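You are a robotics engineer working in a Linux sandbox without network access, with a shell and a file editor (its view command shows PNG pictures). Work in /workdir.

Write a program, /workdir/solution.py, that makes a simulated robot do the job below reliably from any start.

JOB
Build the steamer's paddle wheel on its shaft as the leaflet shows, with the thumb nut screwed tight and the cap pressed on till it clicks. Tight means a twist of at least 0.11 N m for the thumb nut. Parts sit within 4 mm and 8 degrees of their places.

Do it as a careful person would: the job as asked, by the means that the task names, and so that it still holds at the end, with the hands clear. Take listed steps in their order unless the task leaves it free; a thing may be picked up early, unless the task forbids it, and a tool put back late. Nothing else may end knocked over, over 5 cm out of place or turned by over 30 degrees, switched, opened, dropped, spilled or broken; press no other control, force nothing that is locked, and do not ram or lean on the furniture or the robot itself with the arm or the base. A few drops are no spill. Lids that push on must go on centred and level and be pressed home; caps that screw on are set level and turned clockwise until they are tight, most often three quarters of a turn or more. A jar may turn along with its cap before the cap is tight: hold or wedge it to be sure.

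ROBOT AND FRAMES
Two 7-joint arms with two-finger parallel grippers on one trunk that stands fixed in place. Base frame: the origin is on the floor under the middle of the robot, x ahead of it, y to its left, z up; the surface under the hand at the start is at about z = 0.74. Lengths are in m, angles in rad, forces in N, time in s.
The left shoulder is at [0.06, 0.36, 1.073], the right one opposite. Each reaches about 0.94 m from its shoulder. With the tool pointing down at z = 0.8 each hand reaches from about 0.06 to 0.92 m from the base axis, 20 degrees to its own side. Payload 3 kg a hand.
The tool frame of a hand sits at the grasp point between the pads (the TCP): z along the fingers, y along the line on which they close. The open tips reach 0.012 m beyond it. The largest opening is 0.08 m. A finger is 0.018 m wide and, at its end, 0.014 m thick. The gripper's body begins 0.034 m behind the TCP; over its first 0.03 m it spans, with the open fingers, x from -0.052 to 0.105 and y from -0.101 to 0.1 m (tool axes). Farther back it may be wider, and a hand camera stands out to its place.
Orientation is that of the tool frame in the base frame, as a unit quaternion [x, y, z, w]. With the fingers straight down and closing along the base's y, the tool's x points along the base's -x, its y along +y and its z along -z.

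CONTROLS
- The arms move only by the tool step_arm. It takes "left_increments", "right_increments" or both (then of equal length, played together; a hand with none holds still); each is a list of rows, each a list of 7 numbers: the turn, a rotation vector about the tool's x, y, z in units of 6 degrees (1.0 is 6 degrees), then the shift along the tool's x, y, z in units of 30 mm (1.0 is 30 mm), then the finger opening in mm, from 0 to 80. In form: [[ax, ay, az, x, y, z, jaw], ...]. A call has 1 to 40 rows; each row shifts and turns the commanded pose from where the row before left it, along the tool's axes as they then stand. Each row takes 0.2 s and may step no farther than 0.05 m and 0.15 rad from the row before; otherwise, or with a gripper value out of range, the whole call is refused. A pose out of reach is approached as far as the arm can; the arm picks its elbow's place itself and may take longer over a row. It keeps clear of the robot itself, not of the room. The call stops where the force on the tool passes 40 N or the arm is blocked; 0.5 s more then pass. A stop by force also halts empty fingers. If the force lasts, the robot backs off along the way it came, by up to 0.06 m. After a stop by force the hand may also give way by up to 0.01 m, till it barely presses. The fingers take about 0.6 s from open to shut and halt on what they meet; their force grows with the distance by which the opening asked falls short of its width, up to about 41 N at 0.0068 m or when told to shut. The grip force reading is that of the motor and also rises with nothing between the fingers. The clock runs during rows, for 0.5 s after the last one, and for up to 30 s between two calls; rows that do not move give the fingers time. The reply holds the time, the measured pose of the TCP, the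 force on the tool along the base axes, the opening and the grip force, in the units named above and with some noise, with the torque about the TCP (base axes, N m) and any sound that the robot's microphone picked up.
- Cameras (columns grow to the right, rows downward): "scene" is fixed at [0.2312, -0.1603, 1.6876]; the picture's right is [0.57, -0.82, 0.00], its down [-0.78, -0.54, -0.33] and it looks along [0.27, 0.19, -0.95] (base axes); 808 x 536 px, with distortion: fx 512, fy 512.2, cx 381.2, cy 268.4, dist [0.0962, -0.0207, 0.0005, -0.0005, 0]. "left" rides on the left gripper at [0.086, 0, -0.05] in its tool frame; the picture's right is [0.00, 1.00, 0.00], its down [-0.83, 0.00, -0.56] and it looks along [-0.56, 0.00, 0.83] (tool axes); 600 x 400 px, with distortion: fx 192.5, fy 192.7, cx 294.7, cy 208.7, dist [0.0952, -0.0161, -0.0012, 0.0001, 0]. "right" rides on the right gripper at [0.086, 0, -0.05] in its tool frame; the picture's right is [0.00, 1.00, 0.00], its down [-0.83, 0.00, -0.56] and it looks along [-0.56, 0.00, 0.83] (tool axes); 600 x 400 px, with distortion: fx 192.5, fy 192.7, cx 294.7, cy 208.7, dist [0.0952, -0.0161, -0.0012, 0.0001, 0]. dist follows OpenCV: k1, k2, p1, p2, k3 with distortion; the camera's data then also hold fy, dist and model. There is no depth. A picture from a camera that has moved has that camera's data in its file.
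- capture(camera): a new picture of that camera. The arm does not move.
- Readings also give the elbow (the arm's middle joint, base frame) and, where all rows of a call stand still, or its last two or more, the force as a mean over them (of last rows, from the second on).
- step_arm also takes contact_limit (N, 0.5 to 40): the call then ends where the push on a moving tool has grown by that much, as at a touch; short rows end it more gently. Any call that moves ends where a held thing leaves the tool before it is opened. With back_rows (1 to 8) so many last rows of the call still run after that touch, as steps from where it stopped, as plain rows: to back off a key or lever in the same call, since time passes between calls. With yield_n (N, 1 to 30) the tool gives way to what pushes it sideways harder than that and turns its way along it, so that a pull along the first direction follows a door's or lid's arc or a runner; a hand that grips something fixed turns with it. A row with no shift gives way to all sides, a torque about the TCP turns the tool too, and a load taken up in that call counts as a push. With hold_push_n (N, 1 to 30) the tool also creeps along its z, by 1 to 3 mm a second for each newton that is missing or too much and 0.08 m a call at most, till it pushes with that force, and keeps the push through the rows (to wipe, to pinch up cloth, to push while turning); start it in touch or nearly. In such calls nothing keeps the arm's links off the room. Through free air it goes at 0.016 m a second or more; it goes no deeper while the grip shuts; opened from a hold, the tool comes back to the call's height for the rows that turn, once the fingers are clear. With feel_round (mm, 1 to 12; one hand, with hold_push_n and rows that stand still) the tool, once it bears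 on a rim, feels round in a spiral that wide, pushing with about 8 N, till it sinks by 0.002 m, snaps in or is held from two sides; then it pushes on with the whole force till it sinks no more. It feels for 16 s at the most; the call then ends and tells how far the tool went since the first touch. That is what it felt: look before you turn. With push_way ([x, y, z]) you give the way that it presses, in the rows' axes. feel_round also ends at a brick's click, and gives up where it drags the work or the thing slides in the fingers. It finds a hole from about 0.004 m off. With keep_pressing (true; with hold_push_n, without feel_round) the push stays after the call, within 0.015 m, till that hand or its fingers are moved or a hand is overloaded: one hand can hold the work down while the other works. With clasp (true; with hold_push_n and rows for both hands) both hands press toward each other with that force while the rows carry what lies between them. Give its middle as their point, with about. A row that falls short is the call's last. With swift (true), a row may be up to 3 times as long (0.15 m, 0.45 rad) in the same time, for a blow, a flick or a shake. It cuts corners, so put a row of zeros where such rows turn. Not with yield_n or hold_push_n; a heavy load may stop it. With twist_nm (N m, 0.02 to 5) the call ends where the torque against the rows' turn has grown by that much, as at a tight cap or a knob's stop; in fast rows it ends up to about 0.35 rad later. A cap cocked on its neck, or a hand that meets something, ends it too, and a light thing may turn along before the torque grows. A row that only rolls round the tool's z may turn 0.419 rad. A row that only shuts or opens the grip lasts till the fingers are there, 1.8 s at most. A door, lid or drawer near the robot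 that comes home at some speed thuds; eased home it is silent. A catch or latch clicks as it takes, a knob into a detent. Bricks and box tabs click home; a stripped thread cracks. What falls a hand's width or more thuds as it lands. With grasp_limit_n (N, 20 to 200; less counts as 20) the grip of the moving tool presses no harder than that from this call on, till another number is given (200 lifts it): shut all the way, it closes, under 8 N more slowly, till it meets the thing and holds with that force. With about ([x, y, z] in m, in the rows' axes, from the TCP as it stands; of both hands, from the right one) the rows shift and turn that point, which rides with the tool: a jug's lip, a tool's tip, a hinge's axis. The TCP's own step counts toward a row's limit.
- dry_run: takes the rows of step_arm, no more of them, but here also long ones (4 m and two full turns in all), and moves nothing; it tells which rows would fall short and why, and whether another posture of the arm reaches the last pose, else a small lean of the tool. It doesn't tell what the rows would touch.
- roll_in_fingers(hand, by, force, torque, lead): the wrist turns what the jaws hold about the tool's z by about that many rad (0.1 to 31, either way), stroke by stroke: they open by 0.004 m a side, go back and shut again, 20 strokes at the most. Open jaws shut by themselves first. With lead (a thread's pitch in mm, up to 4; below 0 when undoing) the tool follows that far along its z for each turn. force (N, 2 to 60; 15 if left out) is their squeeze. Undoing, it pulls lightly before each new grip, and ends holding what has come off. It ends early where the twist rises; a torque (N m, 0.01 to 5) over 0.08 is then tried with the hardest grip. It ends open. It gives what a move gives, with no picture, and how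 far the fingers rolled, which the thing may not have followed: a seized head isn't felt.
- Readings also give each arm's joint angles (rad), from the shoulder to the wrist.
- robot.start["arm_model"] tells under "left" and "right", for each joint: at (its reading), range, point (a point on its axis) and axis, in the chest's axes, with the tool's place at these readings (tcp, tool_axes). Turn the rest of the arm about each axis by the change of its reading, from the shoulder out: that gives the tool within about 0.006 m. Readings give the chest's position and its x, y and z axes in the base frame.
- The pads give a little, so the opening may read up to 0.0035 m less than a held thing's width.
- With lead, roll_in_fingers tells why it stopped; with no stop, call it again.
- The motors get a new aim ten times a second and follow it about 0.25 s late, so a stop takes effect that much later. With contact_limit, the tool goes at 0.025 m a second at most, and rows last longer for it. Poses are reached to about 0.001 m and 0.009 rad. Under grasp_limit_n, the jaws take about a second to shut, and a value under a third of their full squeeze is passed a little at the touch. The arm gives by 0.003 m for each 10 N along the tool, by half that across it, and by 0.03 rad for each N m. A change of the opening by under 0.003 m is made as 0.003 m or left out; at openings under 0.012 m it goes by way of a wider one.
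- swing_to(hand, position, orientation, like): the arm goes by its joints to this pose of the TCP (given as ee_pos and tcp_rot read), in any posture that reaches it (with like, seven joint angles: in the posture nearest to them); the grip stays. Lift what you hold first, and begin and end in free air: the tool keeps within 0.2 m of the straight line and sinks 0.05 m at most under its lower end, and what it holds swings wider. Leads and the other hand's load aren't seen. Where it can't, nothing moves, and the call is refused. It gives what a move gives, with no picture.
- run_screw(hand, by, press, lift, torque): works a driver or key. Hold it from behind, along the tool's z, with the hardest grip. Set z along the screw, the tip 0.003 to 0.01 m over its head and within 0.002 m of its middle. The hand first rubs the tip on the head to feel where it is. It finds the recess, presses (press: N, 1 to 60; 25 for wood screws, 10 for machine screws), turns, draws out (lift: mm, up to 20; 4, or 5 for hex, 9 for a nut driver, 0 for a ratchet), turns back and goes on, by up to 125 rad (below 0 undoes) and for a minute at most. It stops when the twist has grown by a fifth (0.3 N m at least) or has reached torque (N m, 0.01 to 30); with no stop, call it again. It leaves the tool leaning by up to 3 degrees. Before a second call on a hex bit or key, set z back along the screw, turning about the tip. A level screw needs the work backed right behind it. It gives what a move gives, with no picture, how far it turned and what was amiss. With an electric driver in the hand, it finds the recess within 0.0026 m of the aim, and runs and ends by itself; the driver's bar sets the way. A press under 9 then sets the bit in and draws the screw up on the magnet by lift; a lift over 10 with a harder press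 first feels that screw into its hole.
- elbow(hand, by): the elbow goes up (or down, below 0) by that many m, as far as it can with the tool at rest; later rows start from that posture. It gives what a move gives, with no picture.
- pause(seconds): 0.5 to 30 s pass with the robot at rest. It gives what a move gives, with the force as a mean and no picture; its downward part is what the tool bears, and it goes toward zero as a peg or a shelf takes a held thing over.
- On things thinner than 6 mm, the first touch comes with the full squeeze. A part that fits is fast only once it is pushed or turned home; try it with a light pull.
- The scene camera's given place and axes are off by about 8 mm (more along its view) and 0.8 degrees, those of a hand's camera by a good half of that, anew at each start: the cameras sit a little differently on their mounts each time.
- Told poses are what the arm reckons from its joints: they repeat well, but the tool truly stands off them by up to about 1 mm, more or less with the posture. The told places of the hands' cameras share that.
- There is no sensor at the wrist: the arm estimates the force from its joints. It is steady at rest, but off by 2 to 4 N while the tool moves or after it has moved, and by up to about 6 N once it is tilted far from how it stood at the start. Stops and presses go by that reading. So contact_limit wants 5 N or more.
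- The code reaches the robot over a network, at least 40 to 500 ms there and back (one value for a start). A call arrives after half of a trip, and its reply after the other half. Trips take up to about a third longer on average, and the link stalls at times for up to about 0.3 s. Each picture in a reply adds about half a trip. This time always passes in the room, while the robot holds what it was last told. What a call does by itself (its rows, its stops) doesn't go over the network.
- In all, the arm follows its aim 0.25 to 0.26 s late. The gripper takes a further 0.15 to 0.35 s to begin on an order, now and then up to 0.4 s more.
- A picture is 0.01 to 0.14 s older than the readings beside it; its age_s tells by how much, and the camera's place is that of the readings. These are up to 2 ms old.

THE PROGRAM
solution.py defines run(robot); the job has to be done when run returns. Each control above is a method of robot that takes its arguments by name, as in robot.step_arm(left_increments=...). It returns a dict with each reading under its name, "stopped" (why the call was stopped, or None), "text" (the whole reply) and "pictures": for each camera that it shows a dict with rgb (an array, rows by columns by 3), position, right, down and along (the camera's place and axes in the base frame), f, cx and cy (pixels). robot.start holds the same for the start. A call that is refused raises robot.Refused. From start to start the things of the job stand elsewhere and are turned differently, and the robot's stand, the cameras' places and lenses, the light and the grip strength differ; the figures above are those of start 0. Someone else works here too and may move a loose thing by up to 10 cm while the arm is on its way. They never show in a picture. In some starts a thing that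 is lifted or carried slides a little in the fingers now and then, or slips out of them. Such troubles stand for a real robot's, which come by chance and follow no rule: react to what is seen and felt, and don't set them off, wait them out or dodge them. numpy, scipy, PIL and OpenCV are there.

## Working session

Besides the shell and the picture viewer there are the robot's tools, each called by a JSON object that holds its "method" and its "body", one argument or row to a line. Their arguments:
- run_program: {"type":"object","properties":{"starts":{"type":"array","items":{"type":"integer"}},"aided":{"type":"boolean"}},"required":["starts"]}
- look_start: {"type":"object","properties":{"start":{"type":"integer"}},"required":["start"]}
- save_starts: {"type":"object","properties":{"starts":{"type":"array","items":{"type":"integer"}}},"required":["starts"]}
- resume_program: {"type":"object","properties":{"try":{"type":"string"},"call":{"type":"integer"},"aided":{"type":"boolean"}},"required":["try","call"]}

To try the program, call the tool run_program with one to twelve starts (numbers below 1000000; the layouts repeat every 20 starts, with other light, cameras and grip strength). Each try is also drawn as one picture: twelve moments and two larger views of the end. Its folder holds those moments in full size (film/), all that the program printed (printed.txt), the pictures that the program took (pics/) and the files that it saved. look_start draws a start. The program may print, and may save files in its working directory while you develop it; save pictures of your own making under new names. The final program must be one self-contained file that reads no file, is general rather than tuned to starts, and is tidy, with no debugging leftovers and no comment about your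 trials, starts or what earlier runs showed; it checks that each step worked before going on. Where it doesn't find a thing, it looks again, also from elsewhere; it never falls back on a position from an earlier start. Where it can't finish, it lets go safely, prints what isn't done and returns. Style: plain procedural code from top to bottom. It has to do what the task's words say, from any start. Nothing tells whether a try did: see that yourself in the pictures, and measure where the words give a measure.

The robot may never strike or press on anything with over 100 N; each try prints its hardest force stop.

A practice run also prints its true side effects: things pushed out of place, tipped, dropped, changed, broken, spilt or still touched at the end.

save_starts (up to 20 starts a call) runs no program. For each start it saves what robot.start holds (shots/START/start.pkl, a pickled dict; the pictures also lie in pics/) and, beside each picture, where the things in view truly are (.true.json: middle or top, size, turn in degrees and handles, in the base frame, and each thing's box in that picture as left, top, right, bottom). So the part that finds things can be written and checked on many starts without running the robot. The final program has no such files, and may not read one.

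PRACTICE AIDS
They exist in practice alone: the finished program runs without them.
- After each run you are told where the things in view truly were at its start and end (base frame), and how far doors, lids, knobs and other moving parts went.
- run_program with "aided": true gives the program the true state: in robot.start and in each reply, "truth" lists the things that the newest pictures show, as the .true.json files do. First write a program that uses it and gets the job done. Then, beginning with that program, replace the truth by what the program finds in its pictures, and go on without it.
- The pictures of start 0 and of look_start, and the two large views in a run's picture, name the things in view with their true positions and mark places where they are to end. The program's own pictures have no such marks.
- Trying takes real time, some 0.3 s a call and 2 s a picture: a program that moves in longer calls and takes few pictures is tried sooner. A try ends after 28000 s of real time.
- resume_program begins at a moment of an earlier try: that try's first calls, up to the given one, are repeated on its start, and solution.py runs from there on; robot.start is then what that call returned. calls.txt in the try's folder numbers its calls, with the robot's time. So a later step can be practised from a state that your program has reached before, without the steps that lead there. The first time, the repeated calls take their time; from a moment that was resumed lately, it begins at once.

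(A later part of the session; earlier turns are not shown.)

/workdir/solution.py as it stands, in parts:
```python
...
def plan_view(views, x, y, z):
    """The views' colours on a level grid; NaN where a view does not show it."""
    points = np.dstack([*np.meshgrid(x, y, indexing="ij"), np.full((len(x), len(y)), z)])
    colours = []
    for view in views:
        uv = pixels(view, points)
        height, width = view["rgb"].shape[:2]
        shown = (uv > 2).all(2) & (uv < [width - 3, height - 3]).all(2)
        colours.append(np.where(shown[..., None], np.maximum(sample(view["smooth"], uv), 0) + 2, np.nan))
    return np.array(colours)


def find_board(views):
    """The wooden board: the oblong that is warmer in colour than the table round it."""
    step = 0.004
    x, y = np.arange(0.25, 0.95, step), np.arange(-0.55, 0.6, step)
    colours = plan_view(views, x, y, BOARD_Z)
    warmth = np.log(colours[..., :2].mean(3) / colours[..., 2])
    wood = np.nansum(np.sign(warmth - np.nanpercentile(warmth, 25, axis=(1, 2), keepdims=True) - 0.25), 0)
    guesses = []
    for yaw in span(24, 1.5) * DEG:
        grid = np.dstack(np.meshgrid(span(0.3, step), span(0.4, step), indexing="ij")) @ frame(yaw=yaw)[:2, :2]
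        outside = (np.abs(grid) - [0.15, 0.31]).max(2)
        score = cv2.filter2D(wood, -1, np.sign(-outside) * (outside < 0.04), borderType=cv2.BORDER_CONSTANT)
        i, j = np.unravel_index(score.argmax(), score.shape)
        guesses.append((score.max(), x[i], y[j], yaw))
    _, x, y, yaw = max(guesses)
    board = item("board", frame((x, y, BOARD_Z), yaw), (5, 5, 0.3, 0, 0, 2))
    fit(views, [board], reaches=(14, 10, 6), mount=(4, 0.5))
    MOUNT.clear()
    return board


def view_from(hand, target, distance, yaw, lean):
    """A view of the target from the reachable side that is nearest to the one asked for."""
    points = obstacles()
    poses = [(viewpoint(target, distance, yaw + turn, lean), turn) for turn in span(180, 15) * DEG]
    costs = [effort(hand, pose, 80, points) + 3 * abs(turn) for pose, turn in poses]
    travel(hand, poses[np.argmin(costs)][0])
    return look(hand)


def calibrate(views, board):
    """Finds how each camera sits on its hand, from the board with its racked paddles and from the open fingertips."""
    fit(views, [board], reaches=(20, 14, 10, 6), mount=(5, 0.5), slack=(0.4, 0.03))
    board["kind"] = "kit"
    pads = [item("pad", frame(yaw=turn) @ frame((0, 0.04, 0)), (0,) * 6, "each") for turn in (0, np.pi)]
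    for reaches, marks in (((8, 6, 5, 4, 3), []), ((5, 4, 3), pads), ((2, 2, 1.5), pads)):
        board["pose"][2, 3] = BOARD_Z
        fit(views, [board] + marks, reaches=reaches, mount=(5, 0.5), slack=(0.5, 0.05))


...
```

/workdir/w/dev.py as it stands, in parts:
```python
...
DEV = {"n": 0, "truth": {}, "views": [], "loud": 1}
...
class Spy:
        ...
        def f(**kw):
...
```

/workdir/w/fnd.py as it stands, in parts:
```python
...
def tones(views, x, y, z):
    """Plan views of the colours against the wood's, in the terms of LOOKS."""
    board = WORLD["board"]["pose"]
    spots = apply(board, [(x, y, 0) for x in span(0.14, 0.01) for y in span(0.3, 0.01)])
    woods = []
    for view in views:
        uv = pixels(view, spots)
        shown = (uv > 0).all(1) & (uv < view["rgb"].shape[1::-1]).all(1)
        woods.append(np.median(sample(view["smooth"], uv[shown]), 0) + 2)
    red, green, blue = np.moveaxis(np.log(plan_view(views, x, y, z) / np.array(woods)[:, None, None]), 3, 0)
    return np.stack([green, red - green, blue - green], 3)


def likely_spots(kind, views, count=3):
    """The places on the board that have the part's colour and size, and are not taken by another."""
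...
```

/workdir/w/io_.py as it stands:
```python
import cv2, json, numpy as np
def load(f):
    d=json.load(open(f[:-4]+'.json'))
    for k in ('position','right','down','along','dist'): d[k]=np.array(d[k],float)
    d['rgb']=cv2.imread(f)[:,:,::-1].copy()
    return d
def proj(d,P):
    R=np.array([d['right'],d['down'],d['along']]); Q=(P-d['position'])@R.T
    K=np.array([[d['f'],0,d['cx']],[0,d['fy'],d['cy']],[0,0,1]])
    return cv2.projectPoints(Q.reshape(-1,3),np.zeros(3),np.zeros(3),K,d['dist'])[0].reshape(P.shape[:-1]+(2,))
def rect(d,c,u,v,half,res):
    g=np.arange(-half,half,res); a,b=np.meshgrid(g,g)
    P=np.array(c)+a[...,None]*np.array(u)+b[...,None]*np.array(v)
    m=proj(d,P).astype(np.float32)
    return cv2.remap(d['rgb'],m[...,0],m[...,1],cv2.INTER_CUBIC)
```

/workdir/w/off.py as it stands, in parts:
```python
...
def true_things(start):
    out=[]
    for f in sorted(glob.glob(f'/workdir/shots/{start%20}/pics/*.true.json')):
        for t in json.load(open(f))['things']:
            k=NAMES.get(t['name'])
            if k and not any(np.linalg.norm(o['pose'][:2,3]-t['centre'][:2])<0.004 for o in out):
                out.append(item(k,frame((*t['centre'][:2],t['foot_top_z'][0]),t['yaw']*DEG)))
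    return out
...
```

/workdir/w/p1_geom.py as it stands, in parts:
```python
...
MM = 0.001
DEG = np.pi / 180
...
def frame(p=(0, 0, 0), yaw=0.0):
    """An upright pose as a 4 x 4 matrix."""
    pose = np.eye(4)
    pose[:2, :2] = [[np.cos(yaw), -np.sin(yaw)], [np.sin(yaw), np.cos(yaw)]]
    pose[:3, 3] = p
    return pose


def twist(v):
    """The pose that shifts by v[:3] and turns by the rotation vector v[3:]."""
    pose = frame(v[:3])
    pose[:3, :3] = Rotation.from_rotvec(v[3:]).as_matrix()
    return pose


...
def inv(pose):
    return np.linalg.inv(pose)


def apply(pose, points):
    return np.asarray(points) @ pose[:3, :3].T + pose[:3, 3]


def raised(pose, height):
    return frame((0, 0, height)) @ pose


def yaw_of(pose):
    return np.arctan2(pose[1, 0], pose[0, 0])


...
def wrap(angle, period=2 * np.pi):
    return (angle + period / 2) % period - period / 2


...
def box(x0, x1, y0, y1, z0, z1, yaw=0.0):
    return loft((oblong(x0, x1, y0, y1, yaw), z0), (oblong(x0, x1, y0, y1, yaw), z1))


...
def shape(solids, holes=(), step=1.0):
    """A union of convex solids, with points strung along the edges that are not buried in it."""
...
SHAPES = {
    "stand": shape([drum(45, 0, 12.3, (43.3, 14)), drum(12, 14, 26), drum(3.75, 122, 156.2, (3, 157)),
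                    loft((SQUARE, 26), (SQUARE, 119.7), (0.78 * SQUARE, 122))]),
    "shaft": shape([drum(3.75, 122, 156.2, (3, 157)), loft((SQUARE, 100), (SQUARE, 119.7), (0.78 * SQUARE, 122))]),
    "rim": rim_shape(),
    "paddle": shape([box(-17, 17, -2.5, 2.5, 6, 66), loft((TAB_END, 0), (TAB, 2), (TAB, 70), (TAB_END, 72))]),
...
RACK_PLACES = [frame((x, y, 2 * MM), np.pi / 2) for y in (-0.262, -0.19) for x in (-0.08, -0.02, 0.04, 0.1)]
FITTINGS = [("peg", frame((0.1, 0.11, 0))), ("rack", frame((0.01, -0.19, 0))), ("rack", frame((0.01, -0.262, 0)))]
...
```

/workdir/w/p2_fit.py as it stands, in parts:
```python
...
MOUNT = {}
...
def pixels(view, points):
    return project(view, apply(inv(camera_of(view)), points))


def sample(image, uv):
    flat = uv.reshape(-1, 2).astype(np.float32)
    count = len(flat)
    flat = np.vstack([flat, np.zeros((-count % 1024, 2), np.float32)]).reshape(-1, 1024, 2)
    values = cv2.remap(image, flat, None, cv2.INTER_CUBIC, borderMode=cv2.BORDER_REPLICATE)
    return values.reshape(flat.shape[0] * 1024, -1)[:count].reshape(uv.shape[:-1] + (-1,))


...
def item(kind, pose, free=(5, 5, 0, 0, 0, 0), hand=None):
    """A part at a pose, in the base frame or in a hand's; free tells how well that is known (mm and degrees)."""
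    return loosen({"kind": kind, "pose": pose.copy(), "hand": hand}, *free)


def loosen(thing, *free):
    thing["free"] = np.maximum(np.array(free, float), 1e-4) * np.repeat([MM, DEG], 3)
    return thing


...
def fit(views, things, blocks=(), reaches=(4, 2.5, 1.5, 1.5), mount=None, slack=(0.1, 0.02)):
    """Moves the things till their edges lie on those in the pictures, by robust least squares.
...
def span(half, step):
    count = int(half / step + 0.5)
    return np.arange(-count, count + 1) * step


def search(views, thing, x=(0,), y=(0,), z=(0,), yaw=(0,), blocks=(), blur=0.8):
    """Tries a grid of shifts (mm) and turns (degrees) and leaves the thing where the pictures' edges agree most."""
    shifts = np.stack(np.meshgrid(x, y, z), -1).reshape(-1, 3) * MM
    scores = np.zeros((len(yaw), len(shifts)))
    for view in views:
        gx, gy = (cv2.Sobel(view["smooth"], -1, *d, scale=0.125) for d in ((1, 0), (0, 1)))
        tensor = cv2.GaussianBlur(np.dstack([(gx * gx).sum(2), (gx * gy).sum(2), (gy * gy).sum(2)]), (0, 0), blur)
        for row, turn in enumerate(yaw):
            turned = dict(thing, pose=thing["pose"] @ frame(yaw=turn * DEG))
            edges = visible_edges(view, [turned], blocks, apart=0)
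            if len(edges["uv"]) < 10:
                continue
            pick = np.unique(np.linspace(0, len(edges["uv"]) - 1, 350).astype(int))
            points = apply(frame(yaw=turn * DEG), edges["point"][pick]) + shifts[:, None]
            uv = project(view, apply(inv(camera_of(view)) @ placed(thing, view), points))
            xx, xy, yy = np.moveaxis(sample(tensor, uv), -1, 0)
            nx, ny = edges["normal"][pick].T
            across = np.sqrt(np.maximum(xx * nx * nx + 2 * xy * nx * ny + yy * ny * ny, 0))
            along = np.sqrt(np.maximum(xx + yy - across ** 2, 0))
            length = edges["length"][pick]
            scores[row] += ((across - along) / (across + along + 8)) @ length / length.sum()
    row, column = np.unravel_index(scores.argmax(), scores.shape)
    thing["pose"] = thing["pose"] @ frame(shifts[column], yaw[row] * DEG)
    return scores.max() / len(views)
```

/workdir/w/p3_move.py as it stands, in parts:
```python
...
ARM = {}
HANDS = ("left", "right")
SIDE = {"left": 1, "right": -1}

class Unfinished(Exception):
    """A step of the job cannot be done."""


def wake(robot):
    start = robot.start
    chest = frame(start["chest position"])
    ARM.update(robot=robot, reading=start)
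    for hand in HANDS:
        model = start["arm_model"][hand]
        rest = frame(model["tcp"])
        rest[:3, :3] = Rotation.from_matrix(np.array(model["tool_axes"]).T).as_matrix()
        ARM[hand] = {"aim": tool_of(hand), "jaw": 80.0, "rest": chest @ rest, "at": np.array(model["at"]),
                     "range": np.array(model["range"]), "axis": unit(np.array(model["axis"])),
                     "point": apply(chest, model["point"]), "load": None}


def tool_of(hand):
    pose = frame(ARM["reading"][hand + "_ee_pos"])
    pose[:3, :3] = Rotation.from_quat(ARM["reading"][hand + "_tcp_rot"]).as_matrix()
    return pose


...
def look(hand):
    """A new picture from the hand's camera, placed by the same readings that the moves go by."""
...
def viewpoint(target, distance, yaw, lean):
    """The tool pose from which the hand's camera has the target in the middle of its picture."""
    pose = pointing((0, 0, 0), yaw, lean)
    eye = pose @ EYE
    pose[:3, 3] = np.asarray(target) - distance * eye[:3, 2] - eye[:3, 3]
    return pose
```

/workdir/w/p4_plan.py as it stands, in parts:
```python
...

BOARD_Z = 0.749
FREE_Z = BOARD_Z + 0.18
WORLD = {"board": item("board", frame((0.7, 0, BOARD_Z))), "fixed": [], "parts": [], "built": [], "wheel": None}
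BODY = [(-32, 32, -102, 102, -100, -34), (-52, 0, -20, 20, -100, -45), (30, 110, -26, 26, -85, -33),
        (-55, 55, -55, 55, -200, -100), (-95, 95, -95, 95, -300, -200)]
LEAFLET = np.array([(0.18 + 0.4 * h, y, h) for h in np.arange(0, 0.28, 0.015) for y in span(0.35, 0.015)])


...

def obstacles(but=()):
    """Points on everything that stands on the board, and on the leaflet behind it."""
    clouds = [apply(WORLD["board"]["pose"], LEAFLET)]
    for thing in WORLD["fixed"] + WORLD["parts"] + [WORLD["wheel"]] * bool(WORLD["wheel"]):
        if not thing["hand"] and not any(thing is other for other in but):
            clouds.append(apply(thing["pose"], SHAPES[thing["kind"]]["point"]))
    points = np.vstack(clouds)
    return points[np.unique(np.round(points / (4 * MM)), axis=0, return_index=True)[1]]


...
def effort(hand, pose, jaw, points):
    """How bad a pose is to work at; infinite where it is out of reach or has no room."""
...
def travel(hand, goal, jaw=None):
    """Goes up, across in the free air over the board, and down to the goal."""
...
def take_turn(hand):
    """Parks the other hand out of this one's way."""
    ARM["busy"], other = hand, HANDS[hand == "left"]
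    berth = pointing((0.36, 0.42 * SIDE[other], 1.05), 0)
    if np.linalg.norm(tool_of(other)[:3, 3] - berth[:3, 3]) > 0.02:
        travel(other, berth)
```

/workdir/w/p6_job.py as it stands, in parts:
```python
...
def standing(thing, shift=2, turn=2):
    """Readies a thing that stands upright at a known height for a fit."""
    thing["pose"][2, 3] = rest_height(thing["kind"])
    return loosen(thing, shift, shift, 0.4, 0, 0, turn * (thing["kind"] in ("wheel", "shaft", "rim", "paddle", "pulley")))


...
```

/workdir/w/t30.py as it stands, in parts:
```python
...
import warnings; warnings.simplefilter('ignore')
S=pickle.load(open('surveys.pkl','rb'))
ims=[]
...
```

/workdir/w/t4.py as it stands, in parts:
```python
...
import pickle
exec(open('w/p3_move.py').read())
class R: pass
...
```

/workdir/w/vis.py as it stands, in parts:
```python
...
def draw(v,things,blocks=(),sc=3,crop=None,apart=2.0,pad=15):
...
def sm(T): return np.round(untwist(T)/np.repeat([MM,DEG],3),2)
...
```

View /workdir/w/a.png

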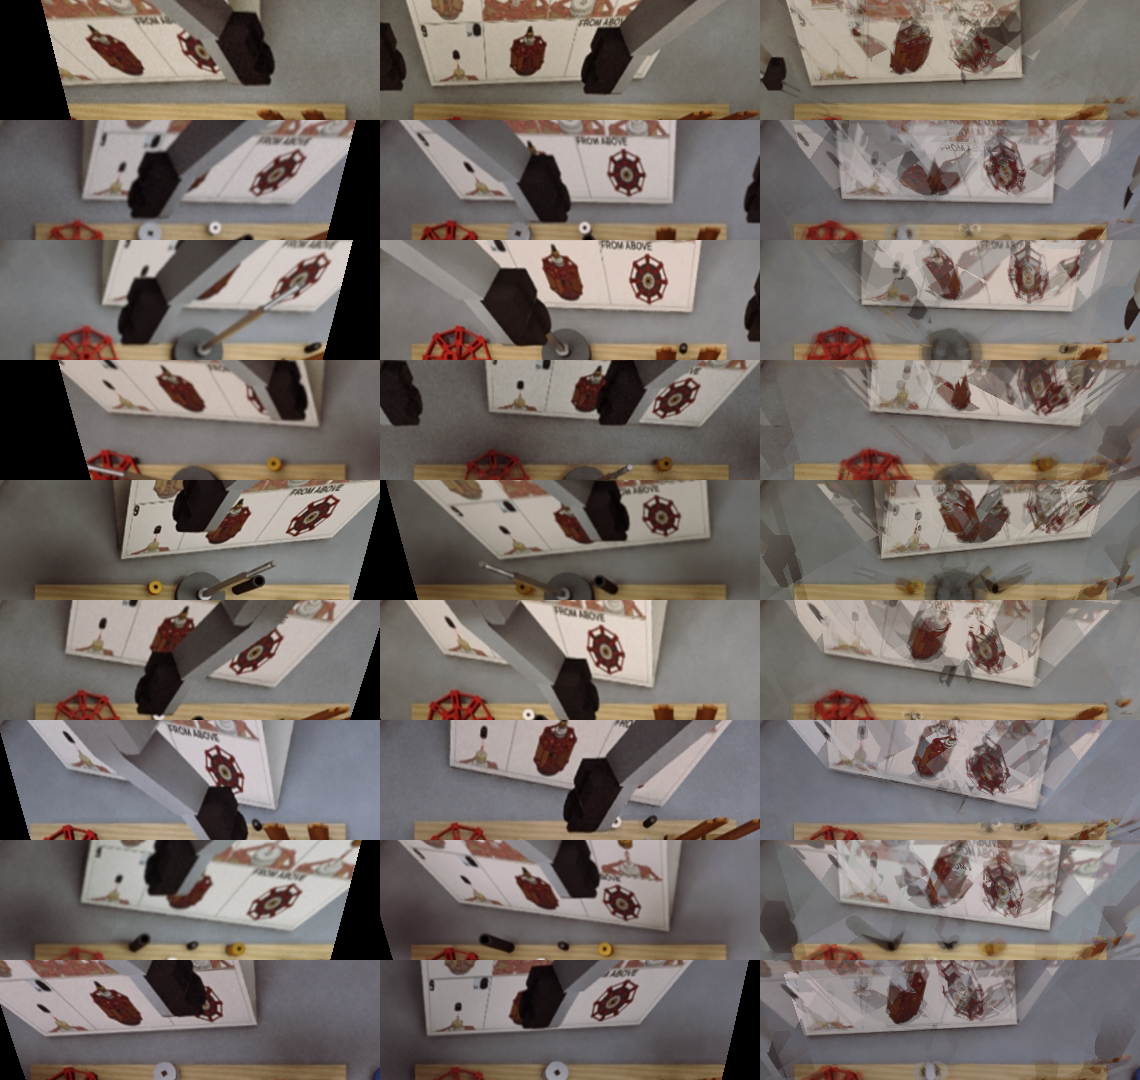

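```bash
cd /workdir/w; cat >> fnd.py <<'E'


def best_place(image, x, y, yaws, pattern):
    """The pose on a plan view at which a pattern, a function of its own coordinates, agrees best with it."""
    step, guesses = x[1] - x[0], []
    for yaw in yaws:
        grid = np.dstack(np.meshgrid(span(0.3, step), span(0.4, step), indexing="ij")) @ frame(yaw=yaw)[:2, :2]
        score = cv2.filter2D(image, -1, pattern(grid), borderType=cv2.BORDER_CONSTANT)
        i, j = np.unravel_index(score.argmax(), score.shape)
        guesses.append((score.max(), x[i], y[j], yaw))
    _, x, y, yaw = max(guesses)
    return frame((x, y, BOARD_Z), yaw)


def find_leaflet(views):
    """The leaflet's foot: the long straight edge behind the board where the table's grey turns to white."""
    board = WORLD["board"]["pose"]
    x, y = board[0, 3] + np.arange(0.03, 0.4, 0.002), board[1, 3] + span(0.42, 0.002)
    light = np.nan_to_num(np.nanmedian(tones(views, x, y, BOARD_Z - 6 * MM)[..., 0], 0))
    light[(np.dstack(np.meshgrid(x, y, indexing="ij")) - board[:2, 3]) @ board[:2, 0] < 0.155] = np.median(light)
    return best_place(light, x, y, yaw_of(board) + span(16, 0.5) * DEG,
                      lambda grid: np.sign(grid[..., 0]) * (np.abs(grid) < [0.008, 0.21]).all(2))
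E
cat > t31.py <<'E'
from off import *
exec(open('fnd.py').read())
import warnings; warnings.simplefilter('ignore')
S=pickle.load(open('surveys.pkl','rb'))
SHAPES['sheet']=shape([box(0,2,-210,210,0,297)],step=5)
ims=[]
for name,(V,b,M,s) in S.items():
    MOUNT.update(M); WORLD.update(board=b,parts=[],wheel=None); t0=time.time()
    L=find_leaflet(V); out=f"{name} {sm(inv(b['pose'])@L)} {time.time()-t0:.1f}"
    best=[]
    for lean in range(10,40,2):
        it=item('sheet',raised(L,-.006)@twist([0,0,0,0,lean*DEG,0]),(2,4,1,0,2,1)); best.append((search(V,dict(it),y=span(8,2)),lean,it))
    sc,lean,it=max(best,key=lambda b:b[0]); fit(V,[it],reaches=(6,4,3,2))
    print(out,lean,round(sc,2),sm(inv(L)@it['pose']),round(it['match'],2))
    if len(ims)<4: ims.append(draw(V[0],[it],crop=False,scale=1) if 0 else None)
E
sed -n 1,44p vis.py; python3 t31.py
```

```text
import sys,os; sys.path.insert(0,'/workdir/w')
exec(open('/workdir/w/p1_geom.py').read()); exec(open('/workdir/w/p2_fit.py').read())
from io_ import load
D=dict(r_in=30.3,r_out=67,sw=6.3,s0=39.7,s1=56.3,slw=2.8,ph=6,bh=5,ob=57.7,obw=2,ib=29.5,ibw=1.7,tw=2.8,hub=12.5,hole=5.2,bz=0,
       base=45,bt=10,sh=10,sht=22,sq=5,sqt=117,th=4,top=157,
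       pw=17,pt=2.5,tl=8,tabh=6,ch=1,chz=1.5)
def rim(D):
    s=[drum(D['hub'],0,18)]
    for k in range(8):
        a=k*np.pi/4; b=a+np.pi/8; t=np.tan(np.pi/8)
        s+=[box(D['r_in'],D['s0'],-D['sw'],D['sw'],0,D['ph'],a),box(D['s1'],D['r_out'],-D['sw'],D['sw'],0,D['ph'],a),
            box(D['r_in'],D['r_out'],D['slw'],D['sw'],0,D['ph'],a),box(D['r_in'],D['r_out'],-D['sw'],-D['slw'],0,D['ph'],a),
            box(11,D['r_in']+1,-D['tw'],D['tw'],D['bz'],D['bh'],a),
            box(D['ob']-D['obw'],D['ob']+D['obw'],-D['ob']*t+2,D['ob']*t-2,D['bz'],D['bh'],b),
            box(D['ib']-D['ibw'],D['ib']+D['ibw'],-D['ib']*t+4,D['ib']*t-4,D['bz'],D['bh'],b)]
    h=D['hole']
    return shape(s,mouth(oblong(-h,h,-h,h),18),1.5)
def stand(D):
    q=D['sq']
    return shape([drum(D['base'],0,D['bt']),drum(D['sh'],D['bt'],D['sht']),box(-q,q,-q,q,D['sht'],D['sqt']),drum(D['th'],D['sqt'],D['top'])])
def paddle(D):
    w,t,l,h,c,cz=D['pw'],D['pt'],D['tl'],D['tabh'],D['ch'],D['chz']
    return shape([box(-w,w,-t,t,h,72-h),box(-l,l,-t,t,cz,72-cz),prism(oblong(-l,l,-t,t),72-cz,72,oblong(-l+c,l-c,-t+c,t-c)),
                  prism(oblong(-l+c,l-c,-t+c,t-c),0,cz,oblong(-l,l,-t,t))])
SHAPES['finger']=shape([box(-9,9,0,14,-8,12),prism(oblong(-11,11,0,27),-36,0,oblong(-9,9,0,16))],step=3)
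SHAPES['palm']=shape([box(-32,32,-102,102,-110,-34)],step=20)
CAM=frame((0.086,0,-0.05)); CAM[:3,:3]=Rotation.from_matrix(np.array([[0,1,0],[-0.8272,0,-0.562],[-0.562,0,0.8272]]).T).as_matrix()
def lv(f,gap=0.08):
    hand=f.split('_')[-1][:-4]
    v=make_view(hand,load(f),None,gap); v['tool']=v['told']@inv(CAM); v['file']=f
    return v
def draw(v,things,blocks=(),sc=3,crop=None,apart=2.0,pad=15):
    e=visible_edges(v,things,blocks,apart=apart)
    im=v['rgb'][:,:,::-1]; g=min(2.5,220/np.percentile(im,99)); im=np.clip(im*max(g,1),0,255).astype(np.uint8)
    if crop is None:
        if len(e['uv']): crop=np.r_[np.maximum(e['uv'].min(0)-pad,0),e['uv'].max(0)+pad].astype(int)
        else: crop=(0,0,600,400)
    x0,y0,x1,y1=crop
    if sc>50: sc=sc/max(x1-x0,y1-y0)
    im=cv2.resize(im[y0:y1,x0:x1],None,fx=sc,fy=sc,interpolation=cv2.INTER_CUBIC)
    for u in e['uv']:
        cv2.circle(im,tuple(np.round(((u-[x0,y0]+0.5)*sc-0.5)*16).astype(int)),12,(0,255,0),-1,cv2.LINE_AA,4)
    cv2.putText(im,v.get('file','')[-14:-4],(3,14),0,0.5,(255,255,0),1)
    return im
017_start101 [198.75  61.63   0.11  -0.    -0.     2.  ] 0.7 24 0.74 [-3.5   4.44 -2.45  0.04 29.28  0.22] 0.99
017_start103 [198.01   5.8    0.3   -0.    -0.    -1.  ] 0.7 28 0.74 [-1.9   0.79 -2.55 -0.08 29.59 -0.34] 1.0
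017_start104 [224.65 -33.94   0.2   -0.    -0.    -2.  ] 0.7 26 0.74 [-2.78  1.63 -2.6   0.04 29.51  0.19] 0.95
017_start105 [243.96 -48.21   0.21   0.    -0.    -4.  ] 0.7 28 0.75 [-3.33  0.32 -2.64 -0.03 30.15 -0.13] 0.98
017_start112 [226.06 -77.82   0.56  -0.    -0.     6.  ] 0.7 28 0.76 [-4.88  1.72  0.12 -0.04 28.52 -0.16] 0.82
017_start113 [220.23  41.55   0.32  -0.    -0.    -9.  ] 0.7 28 0.73 [-2.74  1.1  -3.09 -0.08 29.81 -0.32] 0.98
017_start116 [225.61  40.24  -0.42  -0.     0.   -11.  ] 0.7 22 0.63 [-6.85 -6.34  2.62 -0.04 28.45 -0.31] 0.95
017_start117 [209.95  16.7    0.23   0.     0.    -7.5 ] 0.7 26 0.72 [-3.21 -5.91 -2.1  -0.08 29.9  -0.39] 1.0
012_start0 [220.43  77.08   0.31  -0.    -0.     3.  ] 0.7 28 0.77 [-2.75 -0.53 -2.31  0.03 29.61  0.12] 1.0
```

```bash
cd /workdir/w; python3 - <<'E'
s=open('p2_fit.py').read()
s=s.replace('''def search(views, thing, x=(0,), y=(0,), z=(0,), yaw=(0,), blocks=(), blur=0.8):
    """Tries a grid of shifts (mm) and turns (degrees) and leaves the thing where the pictures' edges agree most."""
''','''def search(views, thing, x=(0,), y=(0,), z=(0,), yaw=(0,), blocks=(), within=np.inf):
    """Tries a grid of shifts (mm) and turns (degrees) and leaves the thing where the pictures' edges agree most.

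    Only the edges within so many mm of the thing's axis count. Returns the agreement at each turn.
    """
''')
s=s.replace('''(0, 0), blur)''','''(0, 0), 0.8)''')
s=s.replace('''            if len(edges["uv"]) < 10:
                continue
            pick = np.unique(np.linspace(0, len(edges["uv"]) - 1, 350).astype(int))
''','''            pick = np.flatnonzero(np.linalg.norm(edges["point"][:, :2], axis=1) < within * MM)
            if len(pick) < 10:
                continue
            pick = pick[np.unique(np.linspace(0, len(pick) - 1, 350).astype(int))]
''')
s=s.replace("    return scores.max() / len(views)\n","    return scores.max(1) / len(views)\n")
open('p2_fit.py','w').write(s)
E
cat >> fnd.py <<'E'


def others(*things):
    near = [t for t in WORLD["fixed"] + WORLD["parts"] + [WORLD["wheel"]]*bool(WORLD["wheel"])
            if not t["hand"] and not any(t is thing for thing in things)]
    return [(SHAPES[t["kind"]], t["pose"]) for t in near]

def rest_height(kind): return BOARD_Z

def locate(kind, views):
    """The part of this kind that the views show best, or None."""
    found = []
    for likeness, spot in likely_spots(kind, views):
        part, blocks = item(kind, frame((*spot, BOARD_Z))), others()
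        search(views, part, span(5, 1), span(5, 1), yaw=span(21, 3) if kind == "rim" else (0,), blocks=blocks)
        fit(views, [standing(part)], blocks, reaches=(3, 2))
        part['k']=[0]
        if kind in ("wheel", "rim", "pulley"):
            part['k']=search(views, part, yaw=(0, 45) if kind == "rim" else np.arange(0, 90, 7.5), blocks=blocks, within=7.5)
        fit(views, [standing(part)], blocks, reaches=(2, 1.5))
        found.append((likeness, part))
    return found
E
cat > t28.py <<'E'
from off import *
exec(open('fnd.py').read())
import warnings; warnings.simplefilter('ignore')
S=pickle.load(open('surveys.pkl','rb'))
for name,(V,b,M,s) in S.items():
    MOUNT.update(M); WORLD.update(board=b,parts=[item('paddle',b['pose']@p) for p in RACK_PLACES],wheel=None,fixed=[item(k,b['pose']@p) for k,p in FITTINGS]); T=true_things(s); out=name[4:]; t0=time.time()
    SHAPES['wheel']=SHAPES['stand']
    for kind in ('wheel','rim','rim','sleeve','pulley','nut','collar','cap'):
        F=locate(kind,V); tr=[t for t in T if t['kind']==kind.replace('wheel','stand')]
        p=F[0][1]; t=min(tr,key=lambda t:np.linalg.norm(t['pose'][:2,3]-p['pose'][:2,3]))
        out+=f" {kind[:3]} "+"/".join(f"{f['match']:.2f}"[1:] for _,f in F)+f" e{np.linalg.norm(t['pose'][:2,3]-p['pose'][:2,3])*1000:.1f}"
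        if kind in ('wheel','rim','pulley'): out+=f" y{wrap(yaw_of(p['pose'])-yaw_of(t['pose']),np.pi/2)/DEG:.0f} k{np.ptp(p['k']):.2f}"
        WORLD['parts'].append(p)
    print(out,round(time.time()-t0,1))
E
python3 t28.py
```

```text
Traceback (most recent call last):
  File "/workdir/w/t28.py", line 9, in <module>
    F=locate(kind,V); tr=[t for t in T if t['kind']==kind.replace('wheel','stand')]
  File "<string>", line 86, in locate
  File "<string>", line 36, in standing
  File "<string>", line 75, in rest_height
TypeError: 'NoneType' object is not subscriptable
```

```bash
cd /workdir/runs; ls 016_start0 015_start0; cut -c1-330 015_start0/printed.txt | tail -32; echo; cut -c1-300 016_start0/printed.txt | tail -14;  grep -n "roll" 01[345]_start0/printed.txt | cut -c1-400
```

```text
015_start0:
calls.txt
film
film.png
pics
printed.txt
solution.py
state_tight.pkl
views.pkl

016_start0:
calls.txt
film
film.png
fits.pkl
pics
printed.txt
solution.py
state_cap_on.pkl
state_cap_over.pkl
views.pkl
#340 t560 roll_in_fingers l {'by': 25, 'lead': 1.25, 'force': 15, 'torque': 0.16} p[503.    5.2 898. ] F[-0.6 -0.4  0.3] Tz-0.09 gap40.0 gf0 the twist at the wrist rose to the torque asked for fingers rolled: 12.793 strokes: 6 stopped: the twist at the wrist rose to the torque asked for
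   foot [  0.4   0.  132.    0.4   0.5 -71.3]
{'stopped': 'the twist at the wrist rose to the torque asked for', 'time_s': 560.5, 'fingers rolled': 12.793, 'strokes': 6, 'pictures': {}}
[(array([503.,   6., 889.]), 9.0, 0)] [(array([503.,   6., 827.]), -46.0, 0)]
== saved tight at call 341 t560
#342 t562 step_arm l {} p[503.    5.2 898. ] F[-0.6 -0.4  0.4] Tz-0.08 gap25.6 gf40 
#343 t563 step_arm l {} p[503.    5.2 898. ] F[-0.6 -0.4  0.3] Tz-0.08 gap25.6 gf41 
#344 t565 step_arm l {} p[503.    5.2 898. ] F[-0.3 -1.   1.3] Tz0.14 gap25.6 gf41 
    T [0.16, 0.0, 0.14]
#345 t566 step_arm l {} p[503.    5.2 898. ] F[-1.5 -0.3  1.3] Tz0.01 gap25.6 gf40 
    T [-0.02, -0.11, 0.01]
#346 t568 step_arm l {} p[503.    5.2 898. ] F[-0.6 -1.  -0.2] Tz0.10 gap25.6 gf41 
    T [-0.06, -0.04, 0.1]
#347 t569 step_arm l {} p[503.    5.2 898. ] F[-0.2  0.3  1.1] Tz0.02 gap25.6 gf41 
    T [-0.09, -0.01, 0.02]
#348 t570 step_arm l {} p[502.9   5.2 898. ] F[-0.1  1.3 -0.1] Tz-0.13 gap25.3 gf41 
    T [-0.21, 0.01, -0.13]
#349 t572 step_arm l {} p[502.9   5.2 898. ] F[1.3 0.4 0.2] Tz-0.14 gap25.3 gf41 
    T [-0.22, -0.01, -0.14]
#350 t573 step_arm l {} p[502.8   5.4 898. ] F[-2.7  0.8  0.3] Tz-0.11 gap25.3 gf41 
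    T [-0.03, -0.19, -0.11]
#351 t575 step_arm l {} p[502.8   5.1 898. ] F[-0.2 -1.   0.1] Tz-0.04 gap25.3 gf41 
    T [0.02, 0.02, -0.04]
[(array([503.,   6., 889.]), -8.0, 0)] [(array([503.,   6., 827.]), -53.0, 0)]

== saved cap_over at call 371 t598
#372 t600 step_arm l {'contact_limit': 7} p[502.4   5.  914.9] F[-0.8  0.7  1.4] Tz-0.08 gap14.7 gf41 stopped in row 9 (left hand): the force on the tool changed by as much as w
   foot [  0.5   0.2 149.1   0.1   0.1  45.1]
[(array([503.,   6., 906.]), -8.0, 0)]
#374 t602 step_arm l {'contact_limit': 12} p[502.5   4.6 913.5] F[-0.7 -0.2  1.2] Tz-0.17 gap15.0 gf41 stopped in row 5 (left hand): the force on the tool changed by as much as w heard: snap
   foot [  0.9   0.  147.7   0.   -0.2  45.1]
[(array([503.,   6., 905.]), -8.0, 0)]
#376 t604 step_arm l {'contact_limit': 20} p[502.6   4.6 913.5] F[-0.8 -0.5 -0.5] Tz-0.11 gap14.7 gf42 stopped in row 6 (left hand): the force on the tool changed by as much as w
   foot [  1.    0.  147.7  -0.3   0.   45.1]
[(array([503.,   6., 905.]), -8.0, 0)]
#378 t606 step_arm l {} p[502.1   5.7 913.7] F[-1.  -0.7 -0.8] Tz-0.12 gap27.8 gf0 
#379 t607 step_arm l {} p[501.8   6.1 953.5] F[-0.7  0.2  1.3] Tz-0.16 gap27.8 gf0 
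[(array([503.,   6., 905.]), -8.0, 0)]
== saved cap_on at call 380 t607
014_start0/printed.txt:7:#336 t449 roll_in_fingers l {'by': 12, 'lead': 1.25, 'force': 15, 'torque': 0.15} p[503.    5.4 903.6] F[-1.3 -0.2  0.4] Tz-0.10 gap39.4 gf0  fingers rolled: 12.008 strokes: 5
014_start0/printed.txt:10:== saved roll0 at call 337 t449
014_start0/printed.txt:11:#338 t500 roll_in_fingers l {'by': 12, 'lead': 1.25, 'force': 15, 'torque': 0.15} p[502.9   5.8 901.3] F[-0.2  0.5 -0.3] Tz-0.23 gap39.4 gf0  fingers rolled: 12.008 strokes: 5
014_start0/printed.txt:14:== saved roll1 at call 339 t500
015_start0/printed.txt:1:#340 t560 roll_in_fingers l {'by': 25, 'lead': 1.25, 'force': 15, 'torque': 0.16} p[503.    5.2 898. ] F[-0.6 -0.4  0.3] Tz-0.09 gap40.0 gf0 the twist at the wrist rose to the torque asked for fingers rolled: 12.793 strokes: 6 stopped: the twist at the wrist rose to the torque asked for
015_start0/printed.txt:3:{'stopped': 'the twist at the wrist rose to the torque asked for', 'time_s': 560.5, 'fingers rolled': 12.793, 'strokes': 6, 'pictures': {}}
```

```bash
cd /workdir/w; cp p5_find.py old_p5.txt; cp p6_job.py old_p6.txt; python3 - <<'E'
s=open('p4_plan.py').read()
s=s.replace('''WORLD = {"board": item("board", frame((0.7, 0, BOARD_Z))), "fixed": [], "parts": [], "built": [], "wheel": None}
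''','''WORLD = {}
''')
s=s.replace('''LEAFLET = np.array([(0.18 + 0.4 * h, y, h) for h in np.arange(0, 0.28, 0.015) for y in span(0.35, 0.015)])
''','''LEAFLET = np.array([(0.55 * h - 0.006, y, h) for h in np.arange(0, 0.27, 0.012) for y in span(0.26, 0.012)])
''')
s=s.replace('''    clouds = [apply(WORLD["board"]["pose"], LEAFLET)]
    for thing in WORLD["fixed"] + WORLD["parts"] + [WORLD["wheel"]] * bool(WORLD["wheel"]):
        if not thing["hand"] and not any(thing is other for other in but):
            clouds.append(apply(thing["pose"], SHAPES[thing["kind"]]["point"]))
    points = np.vstack(clouds)
''','''    points = np.vstack([apply(WORLD["leaflet"], LEAFLET)] + [apply(pose, model["point"]) for model, pose in others(*but)])
''')
s=s.replace('''def obstacles(but=()):''','''def others(*things):
    """The shape and pose of all else that is known to stand about."""
    return [(SHAPES[t["kind"]], t["pose"]) for t in WORLD["things"]
            if not t["hand"] and not any(t is thing for thing in things)]


def obstacles(*but):''')
s=s.replace('''apply(WORLD["board"]["pose"], LEAFLET)''','''apply(WORLD["leaflet"], LEAFLET)''')
open('p4_plan.py','w').write(s)
s=open('p3_move.py').read()
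s=s.replace('''"point": apply(chest, model["point"]), "load": None}''','''"point": apply(chest, model["point"]), "load": None, "ground": BOARD_Z}''')
s=s.replace('''class Unfinished(Exception):
    """A step of the job cannot be done."""
''','''class Unfinished(Exception):
    """A step of the job cannot be done."""


class Setback(Exception):
    """Something is not as expected; the step can be tried again."""
''')
s=s.replace('''HANDS = ("left", "right")''','''BOARD_Z = 0.749
HANDS = ("left", "right")''')
open('p3_move.py','w').write(s)
s=open('p4_plan.py').read().replace("BOARD_Z = 0.749\n",""); open('p4_plan.py','w').write(s)
E
cat > p5_find.py <<'E'


# ---------------------------------------------------------------- finding the things

# For each kind of part: heights and radius of the discs that it fills (mm), and its colour against the wood's
# as logarithms of the brightness, of red over green and of blue over green, each with its spread.
LOOKS = {"wheel": ((12,), 45, (-0.4, -0.15, 0.33), (0.45, 0.15, 0.2)),
         "rim": ((4,), 67, (-0.9, 0.9, 0.2), (0.6, 0.4, 0.25)),
         "sleeve": ((6, 22, 38), 11, (-2, 0.2, 0.2), (0.6, 0.3, 0.3)),
         "pulley": ((11,), 22, (0.4, -0.17, 0.37), (0.35, 0.12, 0.15)),
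         "nut": ((11,), 13, (0, 0.1, -0.7), (0.45, 0.15, 0.3)),
         "collar": ((8,), 11, (0.4, -0.14, 0.32), (0.35, 0.12, 0.15)),
         "cap": ((8,), 8, (-1.6, 0.15, 0.2), (0.7, 0.25, 0.25))}
ANGULAR = ("wheel", "shaft", "rim", "paddle", "pulley")


def level_grid(x, y):
    return np.dstack(np.meshgrid(x, y, indexing="ij"))


def plan_view(views, grid, z):
    """The views' colours on a level grid; NaN where a view does not show it."""
    points = np.dstack([grid, np.full(grid.shape[:2], z)])
    colours = []
    for view in views:
        uv = pixels(view, points)
        shown = (uv > 2).all(2) & (uv + 3 < view["rgb"].shape[1::-1]).all(2)
        colours.append(np.where(shown[..., None], np.maximum(sample(view["smooth"], uv), 0) + 2, np.nan))
    return np.array(colours)


def tones(views, grid, z):
    """Plan views of the colours against the wood's, in the terms of LOOKS."""
    board = WORLD["board"]["pose"]
    on_board = level_grid(span(0.14, 0.01), span(0.3, 0.01)) @ board[:2, :2].T + board[:2, 3]
    wood = np.nanmedian(plan_view(views, on_board, BOARD_Z), (1, 2), keepdims=True)
    red, green, blue = np.moveaxis(np.log(plan_view(views, grid, z) / wood), 3, 0)
    return np.stack([green, red - green, blue - green], 3)


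def mean_shown(layers):
    return np.nansum(layers, 0) / np.maximum(np.isfinite(layers).sum(0), 1)


def best_place(image, grid, yaws, pattern):
    """The pose on a plan view at which a pattern, a function of its own coordinates, agrees best with it."""
    step, guesses = grid[1, 0, 0] - grid[0, 0, 0], []
    for yaw in yaws:
        own = level_grid(span(0.3, step), span(0.4, step)) @ frame(yaw=yaw)[:2, :2]
        score = cv2.filter2D(image, -1, pattern(own), borderType=cv2.BORDER_CONSTANT)
        guesses.append((score.max(), *grid.reshape(-1, 2)[score.argmax()], yaw))
    _, x, y, yaw = max(guesses)
    return frame((x, y, BOARD_Z), yaw)


def find_board(views):
    """The wooden board: the oblong that is warmer in colour than the table round it."""
    def framed_oblong(own):
        outside = (np.abs(own) - [0.15, 0.31]).max(2)
        return np.sign(-outside) * (outside < 0.04)

    grid = level_grid(np.arange(0.25, 0.95, 0.004), np.arange(-0.55, 0.6, 0.004))
    colours = plan_view(views, grid, BOARD_Z)
    warmth = np.log(colours[..., :2].mean(3) / colours[..., 2])
    wood = np.nansum(np.sign(warmth - np.nanpercentile(warmth, 25, axis=(1, 2), keepdims=True) - 0.25), 0)
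    board = item("board", best_place(wood, grid, span(24, 1.5) * DEG, framed_oblong), (5, 5, 0.3, 0, 0, 2))
    fit(views, [board], reaches=(14, 10, 6), mount=(4, 0.5))
    MOUNT.clear()
    return board


def find_leaflet(views):
    """The leaflet's foot: the long straight edge behind the board where the table's grey turns to white."""
    board = WORLD["board"]["pose"]
    grid = level_grid(np.arange(0.03, 0.4, 0.002), span(0.42, 0.002)) + board[:2, 3]
    light = mean_shown(np.maximum(tones(views, grid, BOARD_Z - 6 * MM)[..., 0], -0.6))
    light[(grid - board[:2, 3]) @ board[:2, 0] < 0.155] = np.median(light)
    return best_place(light, grid, yaw_of(board) + span(16, 0.5) * DEG,
                      lambda own: np.sign(own[..., 0]) * (np.abs(own) < [0.008, 0.21]).all(2))


def view_from(hand, target, distance, yaw, lean):
    """A view of the target from the reachable side that is nearest to the one asked for."""
    points = obstacles()
    poses = [(viewpoint(target, distance, yaw + turn, lean), turn) for turn in span(180, 15) * DEG]
    costs = [effort(hand, pose, 80, points) + 3 * abs(turn) for pose, turn in poses]
    travel(hand, poses[np.argmin(costs)][0], jaw=80)
    return look(hand)


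def calibrate(views, board):
    """Finds how each camera sits on its hand, from the board with its racked paddles and from the open fingertips."""
    fit(views, [board], reaches=(20, 14, 10, 6), mount=(5, 0.5), slack=(0.4, 0.03))
    board["kind"] = "kit"
    pads = [item("pad", frame(yaw=turn) @ frame((0, 0.04, 0)), (0,) * 6, "each") for turn in (0, np.pi)]
    for reaches, marks in (((8, 6, 5, 4, 3), []), ((5, 4, 3), pads), ((2, 2, 1.5), pads)):
        board["pose"][2, 3] = BOARD_Z
        fit(views, [board] + marks, reaches=reaches, mount=(5, 0.5), slack=(0.5, 0.05))


def standing(thing, hand):
    """Readies for a fit a thing that stands upright on the board, whose height each arm reckons a little differently."""
    thing["pose"][2, 3] = ARM[hand]["ground"] + 2 * MM * (thing["kind"] == "paddle")
    return loosen(thing, 2, 2, 0.4, 0, 0, 2 * (thing["kind"] in ANGULAR))


def likely_spots(kind, views):
    """The places on the board that have the part's colour and size and are not taken by another, best first."""
    heights, radius, colour, spread = LOOKS[kind]
    step, board = 1.5 * MM, WORLD["board"]["pose"]
    grid = level_grid(span(0.3, step), span(0.42, step)) + board[:2, 3]
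    away = np.linalg.norm(level_grid(*[span((radius + 7) * MM, step)] * 2), axis=2) / MM
    disc, ring = away < radius - 1, (away > radius + 1.5) & (away < radius + 7)
    likeness = np.mean([mean_shown(np.exp(-0.5 * (((tones(views, grid, BOARD_Z + h * MM) - colour) / spread) ** 2).sum(3)))
                        for h in heights], 0)
    score = cv2.filter2D(likeness, -1, disc / disc.sum() - ring / ring.sum())
    score[(np.abs((grid - board[:2, 3]) @ board[:2, :2]) > [0.17, 0.33]).any(2)] = 0
    for thing in WORLD["things"]:
        if thing["kind"] in LOOKS and not thing["hand"]:
            score[np.linalg.norm(grid - thing["pose"][:2, 3], axis=2) < 0.8 * (radius + LOOKS[thing["kind"]][1]) * MM] = 0
    spots = []
    while score.max() > 0.08 and len(spots) < 3:
        spots.append((score.max(), grid.reshape(-1, 2)[score.argmax()]))
        score[np.linalg.norm(grid - spots[-1][1], axis=2) < 1.5 * radius * MM] = 0
    return spots


def locate(kind, views):
    """The part of this kind that the views show best, or None."""
    best, blocks, hand = (0, None), others(), views[-1]["hand"]
    for likeness, spot in likely_spots(kind, views):
        part = item(kind, frame((*spot, BOARD_Z)))
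        search(views, part, span(5, 1), span(5, 1), yaw=span(21, 3) if kind == "rim" else (0,), blocks=blocks)
        fit(views, [standing(part, hand)], blocks, reaches=(3, 2))
        if kind in ANGULAR:
            part["k"] = \
            search(views, part, yaw=(0, 45) if kind == "rim" else np.arange(0, 90, 7.5), blocks=blocks, within=7.5)
        fit(views, [standing(part, hand)], blocks, reaches=(2, 1.5))
        DEV.setdefault("cands", []).append((likeness, part))  #DEV
        if part["match"] > 0.55 and likeness * part["match"] > best[0]:
            best = (likeness * part["match"], part)
    return best[1]


def survey():
    """Looks the board over with both hands, and finds how their cameras sit and where the leaflet stands."""
    WORLD.update(things=[], leaflet=frame((0.88, 0, BOARD_Z)))
    views = []
    for hand in sorted(HANDS, key=lambda h: SIDE[h] * tool_of(h)[1, 3]):
        travel(hand, viewpoint((0.62, 0.03 + 0.25 * SIDE[hand], BOARD_Z), 0.4, 0, -22 * DEG))
        views.append(look(hand))
    board = WORLD["board"] = find_board(views)
    WORLD["leaflet"] = board["pose"] @ frame((0.15, 0, 0))
    for hand in ("right", "left"):
        take_turn(hand)
        for x, y, yaw, lean in ((0.04, 0.17, 0, -22), (0, 0.05, 70, -5), (-0.02, 0.17, 150, -15)):
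            target = apply(board["pose"], (x, y * SIDE[hand], 0))
            views.append(view_from(hand, target, 0.29, -yaw * SIDE[hand] * DEG, lean * DEG))
    calibrate(views, board)
    WORLD["leaflet"] = find_leaflet(views)
    WORLD["things"] = [item(kind, board["pose"] @ place) for kind, place in FITTINGS]
    WORLD["things"] += [item("paddle", board["pose"] @ place) for place in RACK_PLACES]
    return views
E
cat > t28.py <<'E'
from off import *
import warnings; warnings.simplefilter('ignore')
S=pickle.load(open('surveys.pkl','rb')); DEV={}
for h in HANDS: ARM[h]={'ground':BOARD_Z}
for name,(V,b,M,s) in S.items():
    MOUNT.update(M); WORLD.update(board=b,things=[item('paddle',b['pose']@p) for p in RACK_PLACES]+[item(k,b['pose']@p) for k,p in FITTINGS]); T=true_things(s); out=name[4:]+str(sm(inv(b['pose'])@find_leaflet(V))[[0,1,5]].round()); t0=time.time()
    SHAPES['wheel']=SHAPES['stand']
    for kind in ('wheel','rim','rim','sleeve','pulley','nut','collar','cap'):
        DEV['cands']=[]; p=locate(kind,V); tr=[t for t in T if t['kind']==kind.replace('wheel','stand')]
        out+=f" {kind[:3]} "+"/".join(f"{f['match']:.2f}"[1:] for _,f in DEV['cands'])
        if not p: out+=' NONE'; continue
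        t=min(tr,key=lambda t:np.linalg.norm(t['pose'][:2,3]-p['pose'][:2,3]))
        out+=f" e{np.linalg.norm(t['pose'][:2,3]-p['pose'][:2,3])*1000:.1f}"
        if kind in ('wheel','rim','pulley'): out+=f" y{wrap(yaw_of(p['pose'])-yaw_of(t['pose']),np.pi/2)/DEG:.0f} k{np.ptp(p['k']):.2f}"
        WORLD['things'].append(p)
    print(out,round(time.time()-t0,1))
E
python3 t28.py
```

```text
Traceback (most recent call last):
  File "/workdir/w/t28.py", line 9, in <module>
    DEV['cands']=[]; p=locate(kind,V); tr=[t for t in T if t['kind']==kind.replace('wheel','stand')]
                       ~~~~~~^^^^^^^^
  File "<string>", line 130, in locate
  File "<string>", line 16, in others
KeyError: 'fixed'
```

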